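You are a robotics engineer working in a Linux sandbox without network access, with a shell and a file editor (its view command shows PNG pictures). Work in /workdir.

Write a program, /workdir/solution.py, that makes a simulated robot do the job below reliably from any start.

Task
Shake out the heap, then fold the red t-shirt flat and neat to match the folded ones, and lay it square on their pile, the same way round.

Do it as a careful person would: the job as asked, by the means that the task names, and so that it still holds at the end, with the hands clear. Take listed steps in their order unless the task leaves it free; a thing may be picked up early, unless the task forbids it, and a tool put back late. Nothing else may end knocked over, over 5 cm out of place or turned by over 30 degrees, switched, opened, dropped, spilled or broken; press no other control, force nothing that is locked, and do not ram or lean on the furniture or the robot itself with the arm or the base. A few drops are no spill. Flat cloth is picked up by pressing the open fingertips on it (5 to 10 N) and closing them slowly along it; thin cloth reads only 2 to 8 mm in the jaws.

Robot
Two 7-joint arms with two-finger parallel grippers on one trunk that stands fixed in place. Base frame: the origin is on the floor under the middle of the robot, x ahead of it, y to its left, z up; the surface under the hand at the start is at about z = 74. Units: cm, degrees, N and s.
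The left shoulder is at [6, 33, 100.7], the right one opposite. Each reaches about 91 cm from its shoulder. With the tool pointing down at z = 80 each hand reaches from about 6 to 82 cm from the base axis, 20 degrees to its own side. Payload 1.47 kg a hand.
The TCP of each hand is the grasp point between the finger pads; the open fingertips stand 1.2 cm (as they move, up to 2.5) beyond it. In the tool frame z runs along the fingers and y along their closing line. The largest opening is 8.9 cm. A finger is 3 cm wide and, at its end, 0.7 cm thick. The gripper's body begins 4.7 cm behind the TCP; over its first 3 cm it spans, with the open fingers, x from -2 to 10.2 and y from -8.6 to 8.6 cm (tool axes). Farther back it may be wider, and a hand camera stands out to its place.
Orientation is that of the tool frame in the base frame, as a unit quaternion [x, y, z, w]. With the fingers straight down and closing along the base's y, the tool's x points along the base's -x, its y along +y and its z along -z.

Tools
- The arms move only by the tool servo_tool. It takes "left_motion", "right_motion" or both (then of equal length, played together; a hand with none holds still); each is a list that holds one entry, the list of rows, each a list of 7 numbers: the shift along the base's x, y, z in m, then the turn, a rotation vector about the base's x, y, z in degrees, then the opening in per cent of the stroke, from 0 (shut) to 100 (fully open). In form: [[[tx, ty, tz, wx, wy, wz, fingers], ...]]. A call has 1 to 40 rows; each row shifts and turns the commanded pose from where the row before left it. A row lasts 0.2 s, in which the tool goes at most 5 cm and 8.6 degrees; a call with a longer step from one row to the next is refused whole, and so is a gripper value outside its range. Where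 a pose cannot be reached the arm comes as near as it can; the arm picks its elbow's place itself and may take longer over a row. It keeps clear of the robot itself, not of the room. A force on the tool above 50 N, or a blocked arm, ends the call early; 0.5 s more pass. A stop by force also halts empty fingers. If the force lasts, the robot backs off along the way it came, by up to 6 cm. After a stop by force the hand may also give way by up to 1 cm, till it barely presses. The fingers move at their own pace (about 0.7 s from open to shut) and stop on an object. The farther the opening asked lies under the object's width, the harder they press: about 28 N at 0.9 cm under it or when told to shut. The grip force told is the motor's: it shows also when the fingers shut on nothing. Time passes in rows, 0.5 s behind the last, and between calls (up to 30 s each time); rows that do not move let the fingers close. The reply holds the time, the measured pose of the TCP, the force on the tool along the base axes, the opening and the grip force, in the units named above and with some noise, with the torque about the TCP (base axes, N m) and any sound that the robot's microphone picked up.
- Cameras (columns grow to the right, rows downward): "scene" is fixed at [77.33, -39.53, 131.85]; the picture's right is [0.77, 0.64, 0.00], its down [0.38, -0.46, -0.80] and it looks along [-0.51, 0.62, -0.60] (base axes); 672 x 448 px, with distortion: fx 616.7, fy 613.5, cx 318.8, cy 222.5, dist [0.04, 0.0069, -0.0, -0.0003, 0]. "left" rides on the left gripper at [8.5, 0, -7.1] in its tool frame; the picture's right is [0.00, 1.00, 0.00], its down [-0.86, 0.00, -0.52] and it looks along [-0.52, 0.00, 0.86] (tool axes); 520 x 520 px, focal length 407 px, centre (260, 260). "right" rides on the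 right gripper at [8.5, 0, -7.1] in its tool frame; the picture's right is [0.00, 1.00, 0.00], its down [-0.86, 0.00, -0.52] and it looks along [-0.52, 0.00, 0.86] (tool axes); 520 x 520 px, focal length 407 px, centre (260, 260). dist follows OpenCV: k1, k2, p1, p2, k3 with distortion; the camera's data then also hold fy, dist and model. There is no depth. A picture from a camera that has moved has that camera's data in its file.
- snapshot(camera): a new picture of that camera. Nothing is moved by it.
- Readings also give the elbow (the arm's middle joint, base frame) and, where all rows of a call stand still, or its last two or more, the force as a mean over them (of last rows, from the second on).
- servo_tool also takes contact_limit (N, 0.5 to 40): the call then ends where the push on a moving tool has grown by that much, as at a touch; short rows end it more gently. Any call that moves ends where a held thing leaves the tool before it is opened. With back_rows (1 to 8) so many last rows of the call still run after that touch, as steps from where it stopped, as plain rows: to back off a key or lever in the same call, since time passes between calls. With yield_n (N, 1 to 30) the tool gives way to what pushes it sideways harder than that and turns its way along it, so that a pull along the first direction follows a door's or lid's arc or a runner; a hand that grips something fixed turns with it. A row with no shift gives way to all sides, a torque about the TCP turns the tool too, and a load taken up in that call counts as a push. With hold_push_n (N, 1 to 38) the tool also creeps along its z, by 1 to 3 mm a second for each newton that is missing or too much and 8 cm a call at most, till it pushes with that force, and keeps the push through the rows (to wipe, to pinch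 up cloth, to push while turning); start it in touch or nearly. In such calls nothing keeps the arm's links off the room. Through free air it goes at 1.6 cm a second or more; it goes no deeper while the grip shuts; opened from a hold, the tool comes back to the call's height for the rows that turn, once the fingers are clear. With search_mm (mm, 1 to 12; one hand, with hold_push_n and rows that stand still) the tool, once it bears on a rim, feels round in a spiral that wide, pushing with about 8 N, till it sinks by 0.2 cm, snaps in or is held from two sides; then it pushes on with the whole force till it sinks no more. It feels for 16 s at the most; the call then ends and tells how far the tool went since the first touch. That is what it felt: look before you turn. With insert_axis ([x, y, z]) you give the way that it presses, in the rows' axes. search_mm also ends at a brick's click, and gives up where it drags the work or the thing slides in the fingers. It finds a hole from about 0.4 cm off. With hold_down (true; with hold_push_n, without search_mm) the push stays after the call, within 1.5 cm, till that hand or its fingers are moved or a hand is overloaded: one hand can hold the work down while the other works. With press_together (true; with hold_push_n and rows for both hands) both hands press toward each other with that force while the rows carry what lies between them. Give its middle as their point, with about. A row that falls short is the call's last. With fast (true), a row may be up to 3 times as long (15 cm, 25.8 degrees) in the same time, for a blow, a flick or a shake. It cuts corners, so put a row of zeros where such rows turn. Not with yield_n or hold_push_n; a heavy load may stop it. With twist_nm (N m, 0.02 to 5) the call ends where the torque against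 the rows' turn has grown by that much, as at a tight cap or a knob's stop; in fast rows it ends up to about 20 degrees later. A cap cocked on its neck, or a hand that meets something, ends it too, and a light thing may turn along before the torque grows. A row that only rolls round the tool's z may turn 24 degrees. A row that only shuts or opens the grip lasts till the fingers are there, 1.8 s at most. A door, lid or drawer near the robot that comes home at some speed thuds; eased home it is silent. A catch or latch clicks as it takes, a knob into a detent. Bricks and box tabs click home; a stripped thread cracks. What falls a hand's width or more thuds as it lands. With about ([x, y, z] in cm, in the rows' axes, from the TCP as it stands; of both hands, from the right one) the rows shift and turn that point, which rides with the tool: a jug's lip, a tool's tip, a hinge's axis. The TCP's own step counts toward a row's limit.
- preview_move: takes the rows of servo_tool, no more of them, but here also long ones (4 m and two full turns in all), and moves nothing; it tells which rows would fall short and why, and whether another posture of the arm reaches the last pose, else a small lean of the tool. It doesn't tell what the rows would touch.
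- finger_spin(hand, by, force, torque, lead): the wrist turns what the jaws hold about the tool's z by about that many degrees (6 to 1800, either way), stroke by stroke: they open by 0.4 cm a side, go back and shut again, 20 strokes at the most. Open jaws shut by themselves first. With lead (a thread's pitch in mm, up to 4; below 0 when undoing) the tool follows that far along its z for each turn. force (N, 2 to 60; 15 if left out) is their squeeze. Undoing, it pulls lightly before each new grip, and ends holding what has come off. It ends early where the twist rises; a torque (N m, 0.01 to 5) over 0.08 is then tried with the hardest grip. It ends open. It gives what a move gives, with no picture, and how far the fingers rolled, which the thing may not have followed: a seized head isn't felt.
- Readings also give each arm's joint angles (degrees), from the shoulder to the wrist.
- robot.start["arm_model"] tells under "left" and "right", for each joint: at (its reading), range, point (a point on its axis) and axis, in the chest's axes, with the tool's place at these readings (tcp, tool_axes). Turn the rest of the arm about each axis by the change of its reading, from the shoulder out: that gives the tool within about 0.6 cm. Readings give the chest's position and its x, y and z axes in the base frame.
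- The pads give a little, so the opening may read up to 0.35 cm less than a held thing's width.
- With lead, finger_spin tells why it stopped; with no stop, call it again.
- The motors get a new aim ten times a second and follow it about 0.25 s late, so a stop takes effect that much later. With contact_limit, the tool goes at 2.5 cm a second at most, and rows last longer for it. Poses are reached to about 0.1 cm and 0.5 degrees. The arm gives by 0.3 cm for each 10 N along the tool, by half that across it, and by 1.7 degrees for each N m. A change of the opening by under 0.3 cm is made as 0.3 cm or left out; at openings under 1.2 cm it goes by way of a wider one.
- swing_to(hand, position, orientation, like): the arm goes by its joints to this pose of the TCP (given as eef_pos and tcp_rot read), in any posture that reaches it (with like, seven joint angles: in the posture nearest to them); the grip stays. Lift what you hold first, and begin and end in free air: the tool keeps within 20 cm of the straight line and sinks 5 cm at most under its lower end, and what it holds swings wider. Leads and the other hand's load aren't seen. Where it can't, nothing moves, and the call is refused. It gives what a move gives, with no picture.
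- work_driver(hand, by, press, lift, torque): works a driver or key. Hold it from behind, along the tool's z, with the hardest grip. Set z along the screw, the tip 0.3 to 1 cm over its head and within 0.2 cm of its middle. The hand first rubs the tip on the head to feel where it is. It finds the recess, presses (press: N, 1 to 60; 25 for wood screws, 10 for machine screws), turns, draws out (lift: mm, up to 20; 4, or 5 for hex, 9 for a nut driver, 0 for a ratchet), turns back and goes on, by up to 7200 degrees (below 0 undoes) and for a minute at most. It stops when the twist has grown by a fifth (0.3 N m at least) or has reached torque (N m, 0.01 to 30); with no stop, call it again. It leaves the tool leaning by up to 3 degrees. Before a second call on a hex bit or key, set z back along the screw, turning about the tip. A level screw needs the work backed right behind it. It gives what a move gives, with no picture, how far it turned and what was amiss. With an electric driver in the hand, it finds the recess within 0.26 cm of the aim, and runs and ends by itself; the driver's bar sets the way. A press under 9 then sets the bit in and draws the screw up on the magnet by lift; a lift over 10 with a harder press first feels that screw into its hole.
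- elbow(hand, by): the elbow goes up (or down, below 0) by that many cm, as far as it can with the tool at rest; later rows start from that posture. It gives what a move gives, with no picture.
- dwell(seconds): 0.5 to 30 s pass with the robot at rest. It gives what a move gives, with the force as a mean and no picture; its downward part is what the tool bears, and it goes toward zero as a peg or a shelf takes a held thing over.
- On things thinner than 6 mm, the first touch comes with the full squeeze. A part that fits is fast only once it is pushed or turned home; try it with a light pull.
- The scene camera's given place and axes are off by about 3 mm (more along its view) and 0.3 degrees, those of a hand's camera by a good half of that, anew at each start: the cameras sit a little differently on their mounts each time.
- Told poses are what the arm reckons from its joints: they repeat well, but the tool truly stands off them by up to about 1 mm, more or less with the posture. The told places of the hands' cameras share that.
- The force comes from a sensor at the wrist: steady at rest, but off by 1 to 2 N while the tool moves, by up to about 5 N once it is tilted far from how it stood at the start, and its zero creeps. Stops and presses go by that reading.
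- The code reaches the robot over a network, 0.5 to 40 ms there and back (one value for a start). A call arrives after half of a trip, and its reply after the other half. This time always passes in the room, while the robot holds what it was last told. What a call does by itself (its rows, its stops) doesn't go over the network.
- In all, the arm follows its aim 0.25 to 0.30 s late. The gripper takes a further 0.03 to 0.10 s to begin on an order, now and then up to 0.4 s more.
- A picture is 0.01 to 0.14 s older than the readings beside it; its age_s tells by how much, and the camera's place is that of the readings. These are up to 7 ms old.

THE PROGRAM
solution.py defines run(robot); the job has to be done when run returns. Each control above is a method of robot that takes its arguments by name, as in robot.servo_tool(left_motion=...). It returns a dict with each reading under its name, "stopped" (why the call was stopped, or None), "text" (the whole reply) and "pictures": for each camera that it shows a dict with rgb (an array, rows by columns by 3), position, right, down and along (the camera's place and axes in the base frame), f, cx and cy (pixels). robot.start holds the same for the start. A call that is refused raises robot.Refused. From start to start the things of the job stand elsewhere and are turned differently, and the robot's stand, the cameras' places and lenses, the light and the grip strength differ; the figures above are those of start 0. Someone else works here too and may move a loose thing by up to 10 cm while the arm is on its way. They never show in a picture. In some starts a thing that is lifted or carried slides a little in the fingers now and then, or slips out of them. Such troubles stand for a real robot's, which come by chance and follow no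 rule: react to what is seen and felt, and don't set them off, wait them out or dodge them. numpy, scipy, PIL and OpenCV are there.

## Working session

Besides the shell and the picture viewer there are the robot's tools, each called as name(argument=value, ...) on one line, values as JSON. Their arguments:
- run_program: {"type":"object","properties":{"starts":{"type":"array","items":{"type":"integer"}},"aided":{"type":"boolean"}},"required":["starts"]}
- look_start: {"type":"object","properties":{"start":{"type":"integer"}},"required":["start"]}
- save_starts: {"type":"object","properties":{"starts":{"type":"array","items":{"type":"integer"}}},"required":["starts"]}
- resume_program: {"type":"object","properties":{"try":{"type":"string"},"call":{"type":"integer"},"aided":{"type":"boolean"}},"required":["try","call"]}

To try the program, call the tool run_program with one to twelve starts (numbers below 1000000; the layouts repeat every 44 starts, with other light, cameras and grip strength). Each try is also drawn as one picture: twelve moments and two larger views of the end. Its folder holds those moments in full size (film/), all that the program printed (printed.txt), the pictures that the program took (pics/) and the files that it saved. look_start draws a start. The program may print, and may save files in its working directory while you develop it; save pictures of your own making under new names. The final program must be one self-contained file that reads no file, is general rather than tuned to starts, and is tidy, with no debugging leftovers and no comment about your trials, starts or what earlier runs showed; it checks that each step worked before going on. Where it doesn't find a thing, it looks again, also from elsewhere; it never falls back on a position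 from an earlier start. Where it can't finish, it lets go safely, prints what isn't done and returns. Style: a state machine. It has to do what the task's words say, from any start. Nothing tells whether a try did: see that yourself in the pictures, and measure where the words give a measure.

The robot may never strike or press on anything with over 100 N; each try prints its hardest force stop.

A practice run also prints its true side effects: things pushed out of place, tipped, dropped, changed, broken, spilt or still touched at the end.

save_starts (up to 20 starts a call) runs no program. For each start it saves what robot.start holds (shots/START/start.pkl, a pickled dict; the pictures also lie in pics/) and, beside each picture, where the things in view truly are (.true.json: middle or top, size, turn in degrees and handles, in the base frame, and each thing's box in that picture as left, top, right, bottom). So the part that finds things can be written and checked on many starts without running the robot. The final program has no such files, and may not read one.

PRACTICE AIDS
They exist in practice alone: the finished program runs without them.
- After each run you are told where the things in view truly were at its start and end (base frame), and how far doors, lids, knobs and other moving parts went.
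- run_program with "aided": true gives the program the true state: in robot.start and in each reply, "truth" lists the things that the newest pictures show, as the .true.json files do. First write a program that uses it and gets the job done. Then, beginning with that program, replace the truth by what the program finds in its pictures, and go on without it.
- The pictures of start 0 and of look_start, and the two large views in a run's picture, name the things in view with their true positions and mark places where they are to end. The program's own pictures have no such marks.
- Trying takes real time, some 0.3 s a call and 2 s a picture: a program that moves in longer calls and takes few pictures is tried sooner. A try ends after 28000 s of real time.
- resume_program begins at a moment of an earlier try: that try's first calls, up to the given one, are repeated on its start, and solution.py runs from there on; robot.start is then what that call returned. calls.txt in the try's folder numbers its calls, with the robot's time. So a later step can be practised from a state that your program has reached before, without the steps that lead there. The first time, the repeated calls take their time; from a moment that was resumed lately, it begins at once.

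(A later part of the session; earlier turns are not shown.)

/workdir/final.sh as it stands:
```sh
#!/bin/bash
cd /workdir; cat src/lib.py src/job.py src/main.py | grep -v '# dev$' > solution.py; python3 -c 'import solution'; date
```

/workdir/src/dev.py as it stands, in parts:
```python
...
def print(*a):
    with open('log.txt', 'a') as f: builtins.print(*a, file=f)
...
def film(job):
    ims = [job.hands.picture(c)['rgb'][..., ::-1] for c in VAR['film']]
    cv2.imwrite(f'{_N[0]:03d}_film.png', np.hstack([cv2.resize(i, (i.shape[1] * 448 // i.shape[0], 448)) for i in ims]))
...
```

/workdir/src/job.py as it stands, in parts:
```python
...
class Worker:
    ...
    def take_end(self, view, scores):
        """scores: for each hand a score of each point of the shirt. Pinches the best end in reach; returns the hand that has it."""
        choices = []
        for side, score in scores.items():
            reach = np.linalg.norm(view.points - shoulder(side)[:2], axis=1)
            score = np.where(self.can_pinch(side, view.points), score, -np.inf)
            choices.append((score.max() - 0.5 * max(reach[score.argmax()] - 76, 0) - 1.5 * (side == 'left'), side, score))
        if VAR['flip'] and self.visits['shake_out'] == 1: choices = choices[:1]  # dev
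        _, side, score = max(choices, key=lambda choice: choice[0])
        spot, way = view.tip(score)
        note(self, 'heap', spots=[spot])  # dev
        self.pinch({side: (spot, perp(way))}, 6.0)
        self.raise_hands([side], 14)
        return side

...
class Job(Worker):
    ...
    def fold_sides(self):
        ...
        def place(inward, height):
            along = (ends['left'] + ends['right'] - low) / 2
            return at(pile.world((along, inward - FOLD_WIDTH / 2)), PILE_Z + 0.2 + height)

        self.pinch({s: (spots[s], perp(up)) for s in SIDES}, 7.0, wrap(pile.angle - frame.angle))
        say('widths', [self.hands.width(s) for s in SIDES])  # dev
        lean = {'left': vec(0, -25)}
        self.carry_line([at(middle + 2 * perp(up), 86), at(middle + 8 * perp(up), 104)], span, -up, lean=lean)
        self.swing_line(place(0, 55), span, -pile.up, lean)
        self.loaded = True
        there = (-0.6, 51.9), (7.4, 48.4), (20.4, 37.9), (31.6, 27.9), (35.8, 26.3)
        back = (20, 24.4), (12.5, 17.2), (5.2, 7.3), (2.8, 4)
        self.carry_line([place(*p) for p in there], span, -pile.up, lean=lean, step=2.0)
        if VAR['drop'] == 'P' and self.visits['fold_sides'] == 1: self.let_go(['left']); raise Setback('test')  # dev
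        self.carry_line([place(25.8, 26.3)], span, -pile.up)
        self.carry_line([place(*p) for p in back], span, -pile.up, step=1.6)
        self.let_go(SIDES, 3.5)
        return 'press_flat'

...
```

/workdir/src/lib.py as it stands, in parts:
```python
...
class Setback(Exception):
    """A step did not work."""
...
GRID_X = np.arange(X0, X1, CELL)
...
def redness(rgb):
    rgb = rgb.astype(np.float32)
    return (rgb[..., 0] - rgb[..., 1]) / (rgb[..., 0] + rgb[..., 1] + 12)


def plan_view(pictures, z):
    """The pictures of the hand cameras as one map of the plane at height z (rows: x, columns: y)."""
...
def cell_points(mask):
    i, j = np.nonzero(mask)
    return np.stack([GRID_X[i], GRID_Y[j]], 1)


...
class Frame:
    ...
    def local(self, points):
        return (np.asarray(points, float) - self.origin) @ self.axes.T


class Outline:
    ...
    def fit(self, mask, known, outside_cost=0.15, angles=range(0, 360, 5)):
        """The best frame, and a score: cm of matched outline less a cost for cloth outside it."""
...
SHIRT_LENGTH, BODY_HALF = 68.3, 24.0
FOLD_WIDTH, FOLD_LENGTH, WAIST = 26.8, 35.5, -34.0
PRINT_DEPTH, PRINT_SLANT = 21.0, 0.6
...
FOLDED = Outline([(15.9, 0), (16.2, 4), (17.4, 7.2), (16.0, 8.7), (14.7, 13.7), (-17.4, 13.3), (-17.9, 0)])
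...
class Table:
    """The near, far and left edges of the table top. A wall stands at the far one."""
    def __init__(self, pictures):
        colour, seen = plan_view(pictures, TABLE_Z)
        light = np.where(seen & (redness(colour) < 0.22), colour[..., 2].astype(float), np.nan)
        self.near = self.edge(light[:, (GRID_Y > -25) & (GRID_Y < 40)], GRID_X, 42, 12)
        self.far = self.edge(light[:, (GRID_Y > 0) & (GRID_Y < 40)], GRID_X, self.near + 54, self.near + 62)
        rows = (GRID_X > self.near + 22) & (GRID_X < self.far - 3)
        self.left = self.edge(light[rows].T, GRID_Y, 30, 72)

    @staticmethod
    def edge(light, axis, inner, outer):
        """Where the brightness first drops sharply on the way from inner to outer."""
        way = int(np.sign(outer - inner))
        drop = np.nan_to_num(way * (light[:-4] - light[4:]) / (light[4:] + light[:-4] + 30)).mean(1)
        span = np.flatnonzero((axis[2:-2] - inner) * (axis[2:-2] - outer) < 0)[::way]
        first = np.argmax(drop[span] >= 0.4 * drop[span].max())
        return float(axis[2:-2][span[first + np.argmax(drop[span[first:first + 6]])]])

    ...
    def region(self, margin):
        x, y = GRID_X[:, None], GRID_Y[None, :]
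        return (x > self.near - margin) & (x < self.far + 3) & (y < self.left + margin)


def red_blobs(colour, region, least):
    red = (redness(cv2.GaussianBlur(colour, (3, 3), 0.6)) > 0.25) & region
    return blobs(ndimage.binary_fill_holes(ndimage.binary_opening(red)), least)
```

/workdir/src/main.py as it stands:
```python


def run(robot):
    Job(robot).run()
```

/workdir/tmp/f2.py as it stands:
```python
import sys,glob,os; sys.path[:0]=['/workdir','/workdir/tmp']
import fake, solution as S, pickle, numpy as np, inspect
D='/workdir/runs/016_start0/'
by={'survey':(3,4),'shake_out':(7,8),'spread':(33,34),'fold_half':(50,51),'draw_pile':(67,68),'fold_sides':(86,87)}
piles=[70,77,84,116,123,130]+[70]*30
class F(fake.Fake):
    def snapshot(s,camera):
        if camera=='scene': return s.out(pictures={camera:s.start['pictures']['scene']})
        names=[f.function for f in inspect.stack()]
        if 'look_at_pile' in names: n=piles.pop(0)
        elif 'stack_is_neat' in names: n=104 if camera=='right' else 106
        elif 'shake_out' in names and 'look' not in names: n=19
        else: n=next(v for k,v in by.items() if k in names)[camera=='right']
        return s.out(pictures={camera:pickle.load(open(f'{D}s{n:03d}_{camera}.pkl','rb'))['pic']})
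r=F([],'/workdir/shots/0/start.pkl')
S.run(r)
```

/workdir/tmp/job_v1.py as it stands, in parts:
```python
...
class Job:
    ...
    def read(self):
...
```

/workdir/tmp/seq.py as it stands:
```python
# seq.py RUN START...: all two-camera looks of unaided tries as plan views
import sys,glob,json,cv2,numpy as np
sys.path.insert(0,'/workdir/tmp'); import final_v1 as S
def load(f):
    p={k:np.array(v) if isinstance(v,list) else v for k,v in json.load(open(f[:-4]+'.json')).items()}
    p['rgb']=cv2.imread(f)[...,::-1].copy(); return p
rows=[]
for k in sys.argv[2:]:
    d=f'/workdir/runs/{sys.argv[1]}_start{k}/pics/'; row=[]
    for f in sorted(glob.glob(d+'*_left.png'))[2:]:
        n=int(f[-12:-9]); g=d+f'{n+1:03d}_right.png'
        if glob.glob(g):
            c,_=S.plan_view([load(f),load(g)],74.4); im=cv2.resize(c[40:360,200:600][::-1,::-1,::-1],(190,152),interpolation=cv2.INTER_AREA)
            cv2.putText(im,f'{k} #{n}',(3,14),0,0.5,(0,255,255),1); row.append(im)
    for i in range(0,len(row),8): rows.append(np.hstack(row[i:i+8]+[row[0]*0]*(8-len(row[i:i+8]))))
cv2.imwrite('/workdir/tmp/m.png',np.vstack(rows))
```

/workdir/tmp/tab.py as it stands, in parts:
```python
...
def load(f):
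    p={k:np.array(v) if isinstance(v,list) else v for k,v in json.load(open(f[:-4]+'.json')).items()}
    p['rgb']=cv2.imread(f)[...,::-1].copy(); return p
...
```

View /workdir/tmp/m.png

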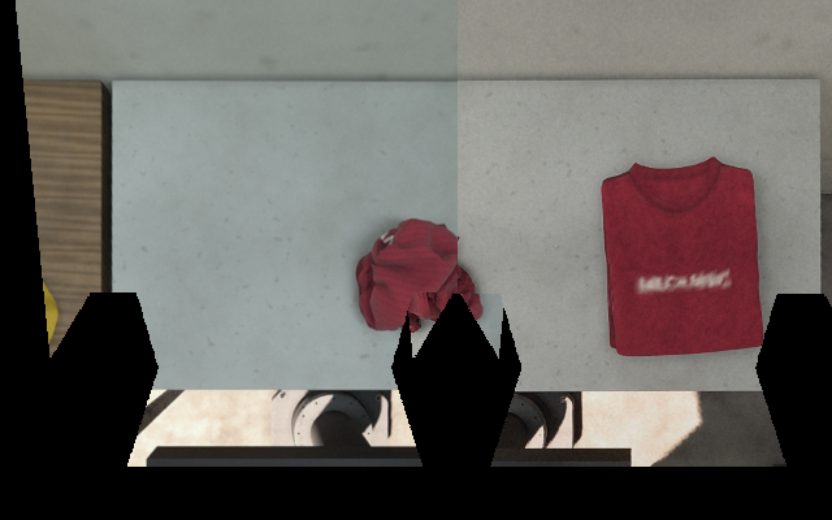

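```bash
cd /workdir && cat > tmp/tab2.py <<'E'
import sys,pickle,numpy as np
sys.path.insert(0,'/workdir/tmp'); import final_v1 as S
D=pickle.load(open('/workdir/tmp/tabs.pkl','rb')); R=[]
for k,(P,t) in D.items():
    colour,seen=S.plan_view(P,74.0)
    light=np.where(seen&(S.redness(colour)<0.22),colour[...,2].astype(float),np.nan)[:,(S.GRID_Y>-25)&(S.GRID_Y<40)]
    step=np.abs(np.nan_to_num((light[:-4]-light[4:])/(light[4:]+light[:-4]+30))).mean(1); x=S.GRID_X[2:-2]
    n=29.75 if k==85 else t['near']
    e=step[np.abs(x-n)<0.6].max(); inner=step[(x>n+1.2)&(x<42)].max(); m=step[(x>12)&(x<42)].max()
    R.append((k,e,inner,m,e/m,inner/m))
R=np.array(R); np.set_printoptions(precision=3,suppress=True)
print('lowest edge/max\n',R[np.argsort(R[:,4])[:8]]); print('highest inner/max\n',R[np.argsort(-R[:,5])[:6]]); print('edge min',R[:,1].min(),'inner max',R[:,2].max())
E
python3 tmp/tab2.py
```

```text
lowest edge/max
 [[ 8.     0.171  0.006  0.367  0.464  0.016]
 [85.     0.186  0.03   0.382  0.487  0.078]
 [68.     0.227  0.022  0.336  0.675  0.065]
 [45.     0.254  0.007  0.331  0.768  0.02 ]
 [65.     0.26   0.012  0.325  0.801  0.036]
 [53.     0.229  0.005  0.281  0.817  0.019]
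 [74.     0.285  0.005  0.349  0.818  0.015]
 [60.     0.267  0.023  0.313  0.854  0.075]]
highest inner/max
 [[72.     0.335  0.033  0.335  1.     0.098]
 [88.     0.353  0.034  0.353  1.     0.097]
 [23.     0.36   0.035  0.36   1.     0.096]
 [44.     0.339  0.032  0.339  1.     0.096]
 [49.     0.337  0.028  0.337  1.     0.084]
 [47.     0.365  0.03   0.365  1.     0.082]]
edge min 0.1705908834225726 inner max 0.03468552557410982
```

```bash
cd /workdir && python3 - <<'E'
def rep(a,b):
    global s
    assert s.count(a)==1,(s.count(a),a)
    s=s.replace(a,b)
s=open('src/lib.py').read()
rep("GRID_X, 42, 12)","GRID_X, 42, 12, either_way=True)")
rep('''    def edge(light, axis, inner, outer):
        """Where the brightness first drops sharply on the way from inner to outer."""
        way = int(np.sign(outer - inner))
        drop = np.nan_to_num(way * (light[:-4] - light[4:]) / (light[4:] + light[:-4] + 30)).mean(1)
''','''    def edge(light, axis, inner, outer, either_way=False):
        """Where the brightness first drops sharply on the way from inner to outer; with either_way a rise counts too."""
        way = int(np.sign(outer - inner))
        drop = np.nan_to_num(way * (light[:-4] - light[4:]) / (light[4:] + light[:-4] + 30))
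        drop, share = (np.abs(drop).mean(1), 0.25) if either_way else (drop.mean(1), 0.4)
''')
rep(">= 0.4 * drop[span].max()",">= share * drop[span].max()")
open('src/lib.py','w').write(s)
s=open('src/job.py').read()
rep("""        _, side, score = max(choices, key=lambda choice: choice[0])
""","""        best, side, score = max(choices, key=lambda choice: choice[0])
        if best == -np.inf:
            raise Setback('no part of the shirt lies on the table within reach')
""")
open('src/job.py','w').write(s)
E
./final.sh; python3 - <<'E'
import sys,pickle,glob,json,cv2,numpy as np
sys.path.insert(0,'/workdir'); import solution as S
D=pickle.load(open('/workdir/tmp/tabs.pkl','rb'))
for k,(P,t) in D.items():
    n=vars(S.Table(P))
    if max(abs(n[a]-t[a]) for a in t)>0.26: print(k,t,n)
def load(f):
    p={k:np.array(v) if isinstance(v,list) else v for k,v in json.load(open(f[:-4]+'.json')).items()}
    p['rgb']=cv2.imread(f)[...,::-1].copy(); return p
for d in sorted(glob.glob('/workdir/runs/056_*'))[:6]:
    fs=sorted(f for f in glob.glob(d+'/pics/*.png') if not f.split('/')[-1].startswith('000'))
    table=S.Table([load(f) for f in fs[:2]]); L=max(i for i,f in enumerate(fs) if 'left' in f)
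    c,seen=S.plan_view([load(fs[L-1])],77.2)
    (fr,sc),m=max([(S.FOLDED.fit(m,seen,0.005,range(-70,50,5)),m) for m in S.red_blobs(c,table.region(6),700)],key=lambda i:i[0][1])
    print('bare pile',np.round(np.ptp(fr.local(S.cell_points(m)),axis=0)+.25,1))
E
```

```text
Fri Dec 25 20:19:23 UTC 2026
85 {'near': 19.25, 'far': 75.0, 'left': 53.5} {'near': 29.75, 'far': 89.0, 'left': 53.25}
73 {'near': 19.5, 'far': 78.75, 'left': 48.25} {'near': 19.0, 'far': 78.75, 'left': 48.25}
bare pile [35.4 27.9]
bare pile [35.6 28. ]
bare pile [35.6 28. ]
bare pile [35.5 27.9]
bare pile [35.7 28.2]
bare pile [35.4 27.9]
```

```bash
cd /workdir && cp solution.py tmp/final_v2_tablefix_only.py && python3 - <<'E'
def rep(a,b):
    global s
    assert s.count(a)==1,(s.count(a),a)
    s=s.replace(a,b)
s=open('src/job.py').read()
rep("there = (-0.6, 51.9), (7.4, 48.4), (20.4, 37.9), (31.6, 27.9), (35.8, 26.3)","there = (-1.4, 51.6), (6.6, 48.1), (19.6, 37.6), (30.9, 27.4), (35.2, 25.7)")
rep("back = (20, 24.4), (12.5, 17.2), (5.2, 7.3), (2.8, 4)","back = (19.5, 23.9), (12.2, 16.8), (5.1, 7.2), (2.8, 4)")
rep("place(25.8, 26.3)","place(25.2, 25.7)")
open('src/job.py','w').write(s)
s=open('src/lib.py').read()
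rep("WAIST = 26.8,","WAIST = 26.2,")
open('src/lib.py','w').write(s)
E
./final.sh; (cd tmp/w && python3 ../f2.py | tail -3); cp solution.py tmp/final_v3.py; cp solution.py tmp/final_v1.py; md5sum solution.py; ls runs | grep -E "start(89|92|93|94|95|96|97|99|100|101|102)$"
```

```text
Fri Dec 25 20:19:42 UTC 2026
Not done: the shirt does not lie neatly on the pile
e6fcf795dfe5a176ed3928642dd079bc  solution.py
```

run_program(starts=[85,89,92,93,94,95,96,97,99,100,101,102])

```text
start 85: the program ran to its end; ended at 321 s after 150 calls; force stops 0; side effects: none; picture: runs/058_start85/film.png
truly, at the start (base frame, cm): red work t-shirt middle [50.7, -3.7, 78.4], its own corners (two of the hem, then the upper outer ends) [[41.3, -4.5, 74.3], [51.7, -1.9, 74.2], [42.6, -16.2, 75.2], [43.8, 2.2, 74.1]], the middle of its top edge [61.6, -6.9, 74.4], 12% lying open
truly, at the end (base frame, cm): red work t-shirt middle [55.9, -55.7, 79.1], its own corners (two of the hem, then the upper outer ends) [[70.7, -53.0, 78.9], [71.2, -59.6, 78.1], [59.5, -48.6, 78.9], [58.4, -56.1, 78.3]], the middle of its top edge [73.3, -54.3, 78.7], 27% lying open

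start 89: the program ran to its end; ended at 365 s after 172 calls; force stops 0; side effects: none; picture: runs/058_start89/film.png
truly, at the start (base frame, cm): red work t-shirt middle [47.4, -13.2, 78.4], its own corners (two of the hem, then the upper outer ends) [[56.7, -12.5, 74.3], [46.3, -15.1, 74.2], [55.4, -0.7, 75.2], [54.2, -19.2, 74.1]], the middle of its top edge [36.4, -10.1, 74.4], 12% lying open
truly, at the end (base frame, cm): red work t-shirt middle [59.0, -55.6, 79.0], its own corners (two of the hem, then the upper outer ends) [[73.6, -53.5, 78.1], [72.2, -58.3, 78.2], [65.9, -52.0, 79.2], [62.5, -62.6, 78.0]], the middle of its top edge [76.5, -56.9, 78.1], 27% lying open

start 92: the program ran to its end; ended at 295 s after 141 calls; force stops 0; side effects: none; picture: runs/058_start92/film.png
truly, at the start (base frame, cm): red work t-shirt middle [52.4, -13.2, 78.4], its own corners (two of the hem, then the upper outer ends) [[61.7, -12.5, 74.3], [51.3, -15.1, 74.2], [60.4, -0.7, 75.2], [59.2, -19.2, 74.1]], the middle of its top edge [41.4, -10.1, 74.4], 12% lying open; folded red t-shirt middle [57.5, -50.2, 76.9], turned -73.0 degrees; folded red t-shirt middle [58.7, -49.4, 74.9], turned -76.0 degrees
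truly, at the end (base frame, cm): red work t-shirt middle [57.9, -49.1, 79.0], its own corners (two of the hem, then the upper outer ends) [[71.7, -43.2, 78.1], [72.1, -49.1, 78.1], [62.6, -43.5, 79.4], [63.7, -53.0, 78.0]], the middle of its top edge [75.5, -45.0, 78.1], 29% lying open

start 93: the program ran to its end; ended at 344 s after 166 calls; force stops 0; side effects: none; picture: runs/058_start93/film.png
truly, at the start (base frame, cm): red work t-shirt middle [50.7, -3.7, 78.4], its own corners (two of the hem, then the upper outer ends) [[41.3, -4.5, 74.3], [51.7, -1.9, 74.2], [42.6, -16.3, 75.2], [43.8, 2.2, 74.1]], the middle of its top edge [61.6, -6.9, 74.4], 12% lying open; folded red t-shirt middle [54.8, -39.2, 76.9], turned -73.0 degrees; folded red t-shirt middle [55.9, -38.4, 74.9], turned -76.0 degrees
truly, at the end (base frame, cm): red work t-shirt middle [52.6, -39.6, 78.9], its own corners (two of the hem, then the upper outer ends) [[65.4, -32.1, 78.1], [67.6, -39.1, 78.0], [55.9, -31.9, 78.9], [57.4, -43.0, 78.0]], the middle of its top edge [69.7, -34.4, 78.1], 29% lying open

start 94: the program ran to its end; ended at 314 s after 145 calls; force stops 0; side effects: none; picture: runs/058_start94/film.png
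truly, at the start (base frame, cm): red work t-shirt middle [42.3, 1.7, 78.4], its own corners (two of the hem, then the upper outer ends) [[51.7, 2.5, 74.3], [41.3, -0.1, 74.2], [50.4, 14.3, 75.2], [49.2, -4.2, 74.1]], the middle of its top edge [31.4, 4.9, 74.4], 12% lying open
truly, at the end (base frame, cm): red work t-shirt middle [41.5, -42.4, 79.0], its own corners (two of the hem, then the upper outer ends) [[54.6, -42.4, 78.1], [55.4, -47.0, 78.1], [46.7, -39.8, 78.8], [46.8, -50.2, 78.0]], the middle of its top edge [59.6, -39.5, 78.2], 28% lying open

start 95: the program ran to its end; ended at 306 s after 143 calls; force stops 0; side effects: none; picture: runs/058_start95/film.png
truly, at the start (base frame, cm): red work t-shirt middle [47.3, -8.3, 78.4], its own corners (two of the hem, then the upper outer ends) [[56.7, -7.5, 74.3], [46.3, -10.1, 74.2], [55.4, 4.3, 75.2], [54.2, -14.2, 74.1]], the middle of its top edge [36.4, -5.1, 74.4], 12% lying open
truly, at the end (base frame, cm): red work t-shirt middle [49.7, -49.1, 79.0], its own corners (two of the hem, then the upper outer ends) [[62.9, -39.0, 78.1], [61.6, -46.4, 78.1], [55.6, -40.9, 78.9], [53.6, -51.4, 78.0]], the middle of its top edge [67.6, -46.3, 78.1], 29% lying open

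start 96: the program ran to its end; ended at 298 s after 140 calls; force stops 0; side effects: none; picture: runs/058_start96/film.png
truly, at the start (base frame, cm): red work t-shirt middle [47.4, -13.2, 78.4], its own corners (two of the hem, then the upper outer ends) [[56.7, -12.5, 74.3], [46.3, -15.1, 74.2], [55.4, -0.7, 75.2], [54.2, -19.2, 74.1]], the middle of its top edge [36.4, -10.1, 74.4], 12% lying open; folded red t-shirt middle [50.1, -46.7, 76.9], turned -75.0 degrees; folded red t-shirt middle [51.3, -45.7, 74.9], turned -78.0 degrees
truly, at the end (base frame, cm): red work t-shirt middle [49.8, -46.8, 79.1], its own corners (two of the hem, then the upper outer ends) [[62.3, -42.7, 78.1], [64.0, -46.3, 78.0], [54.0, -39.6, 78.8], [54.8, -52.3, 78.0]], the middle of its top edge [67.1, -41.9, 78.1], 28% lying open

start 97: the program ran to its end; ended at 318 s after 150 calls; force stops 0; side effects: none; picture: runs/058_start97/film.png
truly, at the start (base frame, cm): red work t-shirt middle [57.3, -13.3, 78.4], its own corners (two of the hem, then the upper outer ends) [[66.7, -12.5, 74.3], [56.3, -15.1, 74.2], [65.4, -0.7, 75.2], [64.2, -19.2, 74.1]], the middle of its top edge [46.4, -10.1, 74.4], 12% lying open
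truly, at the end (base frame, cm): red work t-shirt middle [60.1, -50.9, 79.0], its own corners (two of the hem, then the upper outer ends) [[75.3, -43.5, 78.1], [70.5, -54.4, 78.1], [66.1, -48.4, 78.4], [64.3, -53.4, 78.0]], the middle of its top edge [78.1, -50.9, 78.1], 29% lying open

start 99: the program ran to its end; ended at 343 s after 157 calls; force stops 0; side effects: none; picture: runs/058_start99/film.png
truly, at the start (base frame, cm): red work t-shirt middle [40.7, -3.7, 78.4], its own corners (two of the hem, then the upper outer ends) [[31.3, -4.5, 74.3], [41.7, -1.9, 74.2], [32.6, -16.3, 75.2], [33.8, 2.2, 74.1]], the middle of its top edge [51.6, -6.9, 74.4], 12% lying open
truly, at the end (base frame, cm): red work t-shirt middle [49.9, -54.2, 79.0], its own corners (two of the hem, then the upper outer ends) [[65.2, -53.0, 78.1], [62.0, -59.5, 78.0], [55.1, -51.1, 79.4], [54.4, -61.4, 78.0]], the middle of its top edge [68.0, -54.8, 78.1], 28% lying open

start 100: the program ran to its end; ended at 296 s after 142 calls; force stops 0; side effects: none; picture: runs/058_start100/film.png
truly, at the start (base frame, cm): red work t-shirt middle [45.7, -3.7, 78.4], its own corners (two of the hem, then the upper outer ends) [[36.3, -4.5, 74.3], [46.7, -1.9, 74.2], [37.6, -16.3, 75.2], [38.8, 2.2, 74.1]], the middle of its top edge [56.6, -6.9, 74.4], 12% lying open
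truly, at the end (base frame, cm): red work t-shirt middle [54.0, -49.2, 79.0], its own corners (two of the hem, then the upper outer ends) [[68.5, -47.9, 78.4], [67.5, -53.8, 78.0], [61.0, -47.2, 79.6], [56.8, -55.7, 78.0]], the middle of its top edge [71.3, -51.7, 78.1], 28% lying open

start 101: the program ran to its end; ended at 289 s after 142 calls; force stops 0; side effects: none; picture: runs/058_start101/film.png
truly, at the start (base frame, cm): red work t-shirt middle [45.7, -3.7, 78.4], its own corners (two of the hem, then the upper outer ends) [[36.3, -4.5, 74.3], [46.7, -1.9, 74.2], [37.6, -16.2, 75.2], [38.8, 2.2, 74.1]], the middle of its top edge [56.6, -6.9, 74.4], 12% lying open; folded red t-shirt middle [49.9, -47.9, 76.9], turned -99.0 degrees; folded red t-shirt middle [51.4, -47.9, 74.9], turned -101.0 degrees
truly, at the end (base frame, cm): red work t-shirt middle [49.8, -47.9, 79.0], its own corners (two of the hem, then the upper outer ends) [[62.9, -50.4, 78.1], [63.6, -53.5, 79.2], [53.9, -45.9, 78.9], [54.9, -56.5, 78.0]], the middle of its top edge [68.0, -49.0, 78.1], 28% lying open

start 102: the program ran to its end; ended at 345 s after 159 calls; force stops 0; side effects: none; picture: runs/058_start102/film.png
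truly, at the start (base frame, cm): red work t-shirt middle [57.3, -8.2, 78.4], its own corners (two of the hem, then the upper outer ends) [[66.7, -7.5, 74.3], [56.3, -10.1, 74.2], [65.4, 4.3, 75.2], [64.2, -14.2, 74.1]], the middle of its top edge [46.4, -5.1, 74.4], 12% lying open
truly, at the end (base frame, cm): red work t-shirt middle [54.6, -56.5, 79.0], its own corners (two of the hem, then the upper outer ends) [[68.9, -54.9, 78.5], [67.2, -60.0, 78.0], [60.3, -55.6, 79.9], [60.5, -63.3, 78.0]], the middle of its top edge [72.6, -55.0, 78.1], 29% lying open
```

```bash
cd /workdir; python3 tmp/judge.py 058; cat runs/058_*/printed.txt | wc -c; cp tmp/m.png tmp/m1.png; python3 tmp/seq.py 058 89 93 99 102; python3 - <<'E'
import cv2,numpy as np,glob
ims=[cv2.resize(cv2.imread(f)[600:,760:1160],(300,300)) for f in sorted(glob.glob('/workdir/runs/058_*/film.png'),key=lambda d:int(d.split('start')[1].split('/')[0]))]
a=np.vstack([np.hstack(ims[i:i+6]) for i in (0,6)]); b=cv2.imread('/workdir/tmp/m.png')
cv2.imwrite('/workdir/tmp/m.png',np.vstack([cv2.resize(a,(b.shape[1],a.shape[0]*b.shape[1]//a.shape[1])),b]))
E
md5sum solution.py runs/058_start102/solution.py; grep -nE "open\(|import|truth|# " solution.py
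```

```text
85 laid size [35.8 27.6] edges off [-0.5  0.4 -0.3  0.3] print v/angle (0.1, 1.3)
85 end size [36.2 27.4] edges off [-0.6  0.2  0.  -0. ] print v/angle (-0.2, 1.5) pile moved [ 2.1 -0.1] 3
89 laid size [35.1 27.7] edges off [ 0.3 -0.1 -0.1 -0.1] print v/angle (0.5, 0.5)
89 end size [35.4 27.7] edges off [-0.1  0.  -0.3  0.1] print v/angle (1.3, 3.4) pile moved [ 1.  -0.2] -1
92 laid size [35.7 28.8] edges off [ 0.2 -0.2  0.4  0.9] print v/angle (0.1, -1.1)
92 end size [36.  28.3] edges off [-0.2 -0.4  0.2  0.3] print v/angle (0.0, 0.1) pile moved [2.2 1.3] -2
93 laid size [35.8 28.3] edges off [-0.2  0.   0.   0.7] print v/angle (0.3, 1.6)
93 end size [35.4 28.2] edges off [ 0.1 -0.3  0.   0.2] print v/angle (-0.4, 0.5) pile moved [-0.4  0.2] 3
94 laid size [35.8 28.6] edges off [ 0.1 -1.1  0.3 -0.1] print v/angle (1.3, -1.3)
94 end size [36.1 28.5] edges off [-0.  -0.6  0.5  0.3] print v/angle (1.7, -1.2) pile moved [ 0.3 -0.5] 3
95 laid size [36.9 28.3] edges off [-1.1 -0.6  0.3  0.1] print v/angle (-1.2, 3.0)
95 end size [36.9 28.5] edges off [-0.2 -0.4  1.2  0.4] print v/angle (-0.9, 3.3) pile moved [-0.5  0.1] 2
96 laid size [36.6 27.9] edges off [-0.1  0.1  0.9  0.4] print v/angle (0.6, 0.5)
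96 end size [36.5 27.9] edges off [-0.6 -0.1  0.4  0.1] print v/angle (0.3, 0.7) pile moved [1.4 0.3] 2
97 laid size [35.8 30.5] edges off [ 0.2 -1.6  0.4  1.2] print v/angle (-0.6, 0.0)
97 end size [36.1 30.4] edges off [-0.1 -2.2  0.4  0.6] print v/angle (-1.2, -0.2) pile moved [1.2 0.4] 1
99 laid size [35.6 28.3] edges off [-0.1 -0.5 -0.1  0.2] print v/angle (0.7, -0.5)
99 end size [36.1 28.3] edges off [-0.2 -0.6  0.3  0.1] print v/angle (0.8, 1.1) pile moved [ 0.4 -0.6] 2
100 laid size [35.5 28.4] edges off [-0.1 -0.6 -0.1  0.1] print v/angle (0.5, 1.1)
100 end size [35.7 28.4] edges off [-0.1 -0.7  0.1  0.1] print v/angle (0.5, 1.4) pile moved [-1.1 -1.1] 4
101 laid size [36.6 27.4] edges off [-0.8  0.2  0.3 -0.1] print v/angle (0.9, -2.2)
101 end size [36.6 27.3] edges off [-0.4  0.1  0.7 -0.3] print v/angle (0.8, -2.2) pile moved [ 1.8 -0. ] 3
102 laid size [35.5 29. ] edges off [ 0.1 -0.7  0.   0.6] print v/angle (1.3, -1.4)
102 end size [35.8 28.9] edges off [ 0.1 -1.   0.3  0.2] print v/angle (1.1, -1.6) pile moved [ 1.5 -0.1] 1
0
e6fcf795dfe5a176ed3928642dd079bc  solution.py
e6fcf795dfe5a176ed3928642dd079bc  runs/058_start102/solution.py
7:from collections import Counter
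8:from contextlib import suppress
9:from itertools import product
11:import cv2
12:import numpy as np
13:from scipy import ndimage
14:from scipy.spatial import cKDTree
15:from scipy.spatial.distance import cdist
16:from scipy.spatial.transform import Rotation as Rot
166:# ---------------------------------------------------------------- pictures
339:# Outlines in cm. The shirt's origin is between the tips of its collar, a folded one's at its middle.
492:# ---------------------------------------------------------------- how the hands stand
599:# ---------------------------------------------------------------- looking and handling
663:    # ---- cloth
806:    # ---- pile
859:# ---------------------------------------------------------------- the job
```

View /workdir/tmp/m1.png

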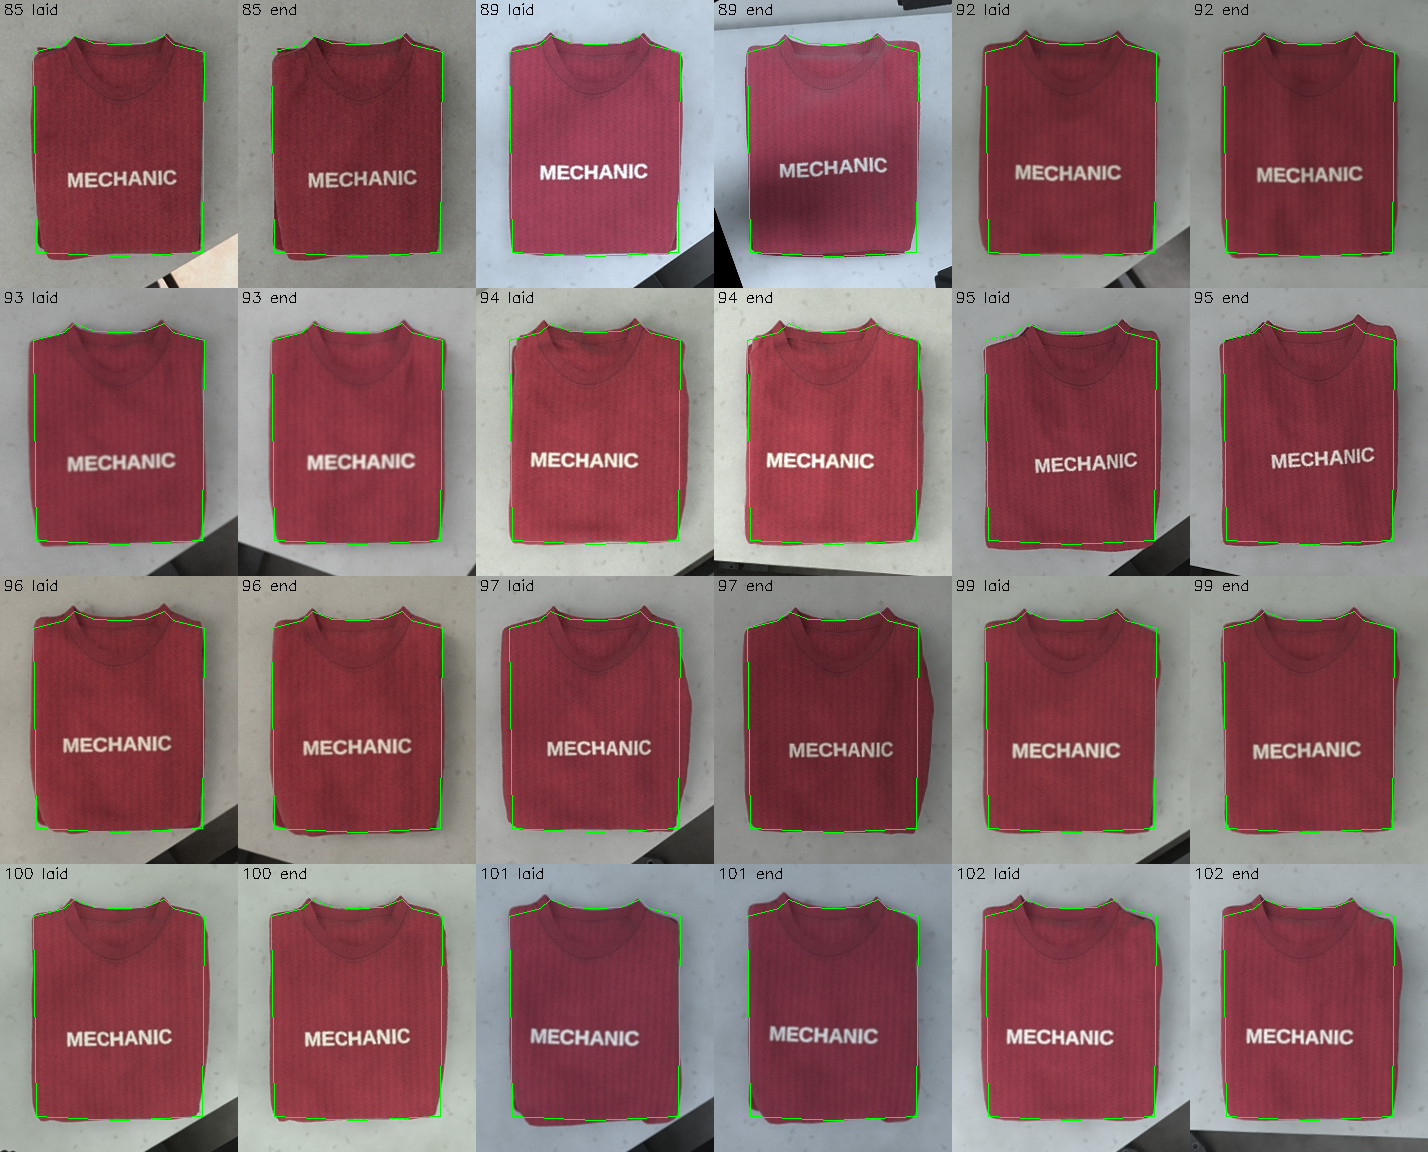

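View /workdir/tmp/m.png

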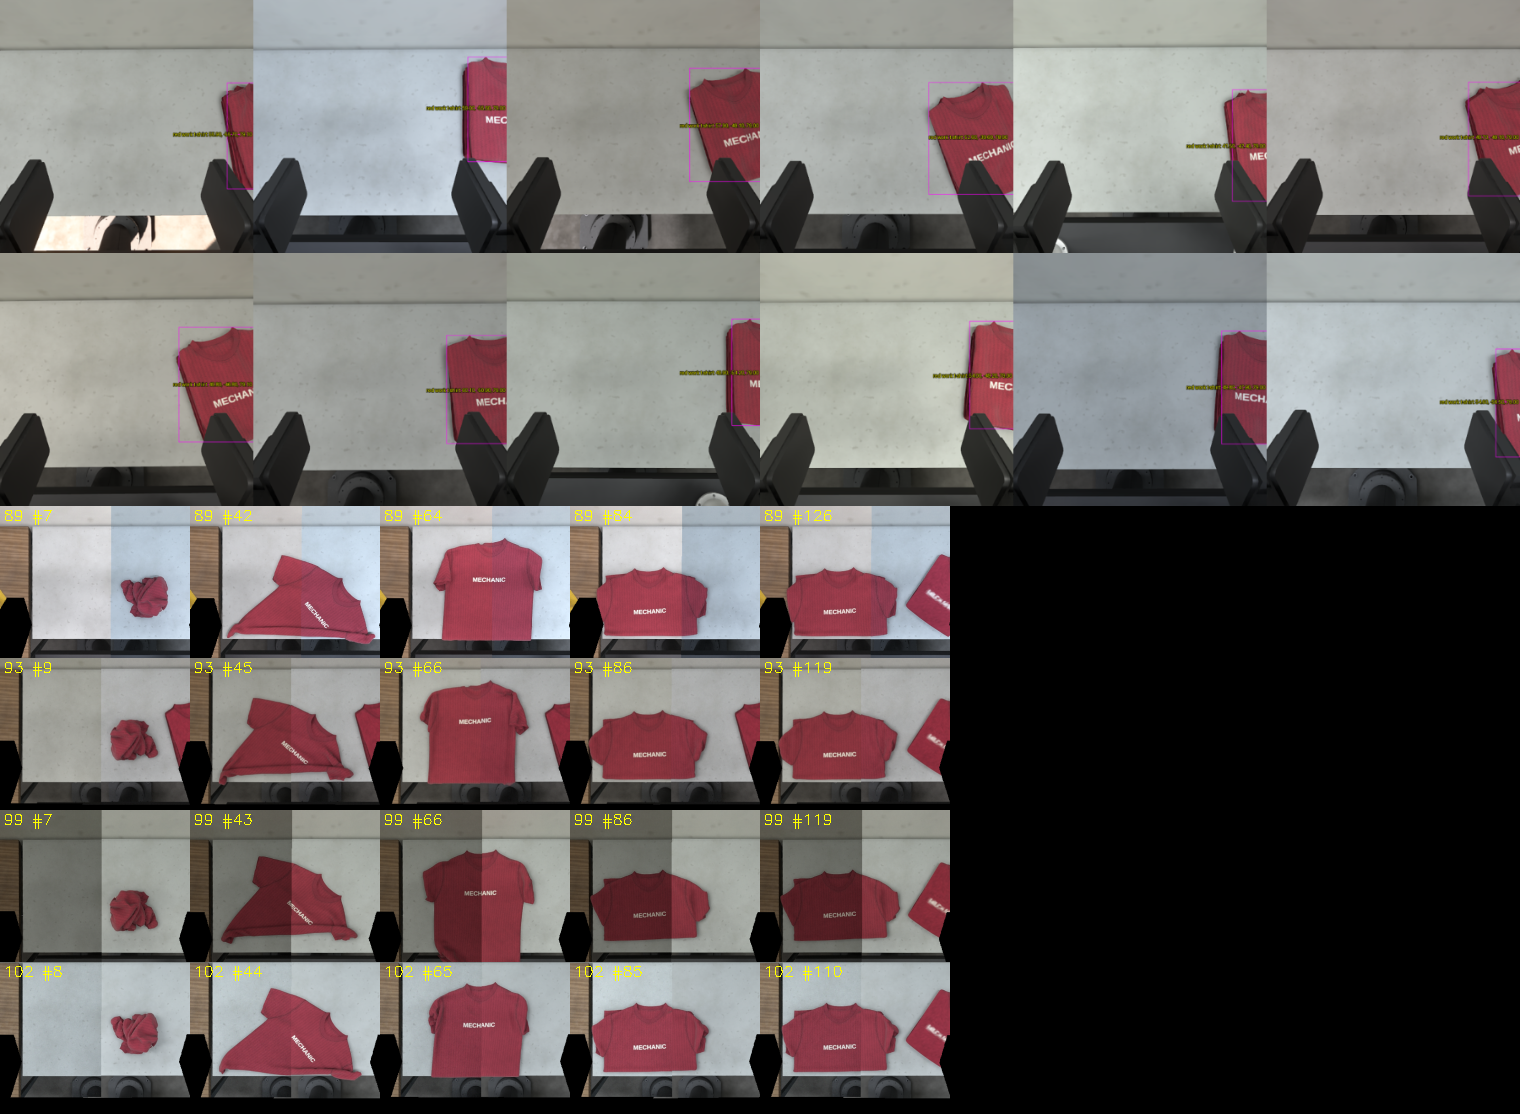

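```bash
cd /workdir && md5sum solution.py tmp/final_v3.py && python3 -c "import ast;ast.parse(open('solution.py').read());print('parses')" && grep -nE "open\(|imread|imwrite|np\.load|np\.save|pickle|truth" solution.py || echo "no file access or truth use"
```

```text
e6fcf795dfe5a176ed3928642dd079bc  solution.py
e6fcf795dfe5a176ed3928642dd079bc  tmp/final_v3.py
parses
no file access or truth use
```

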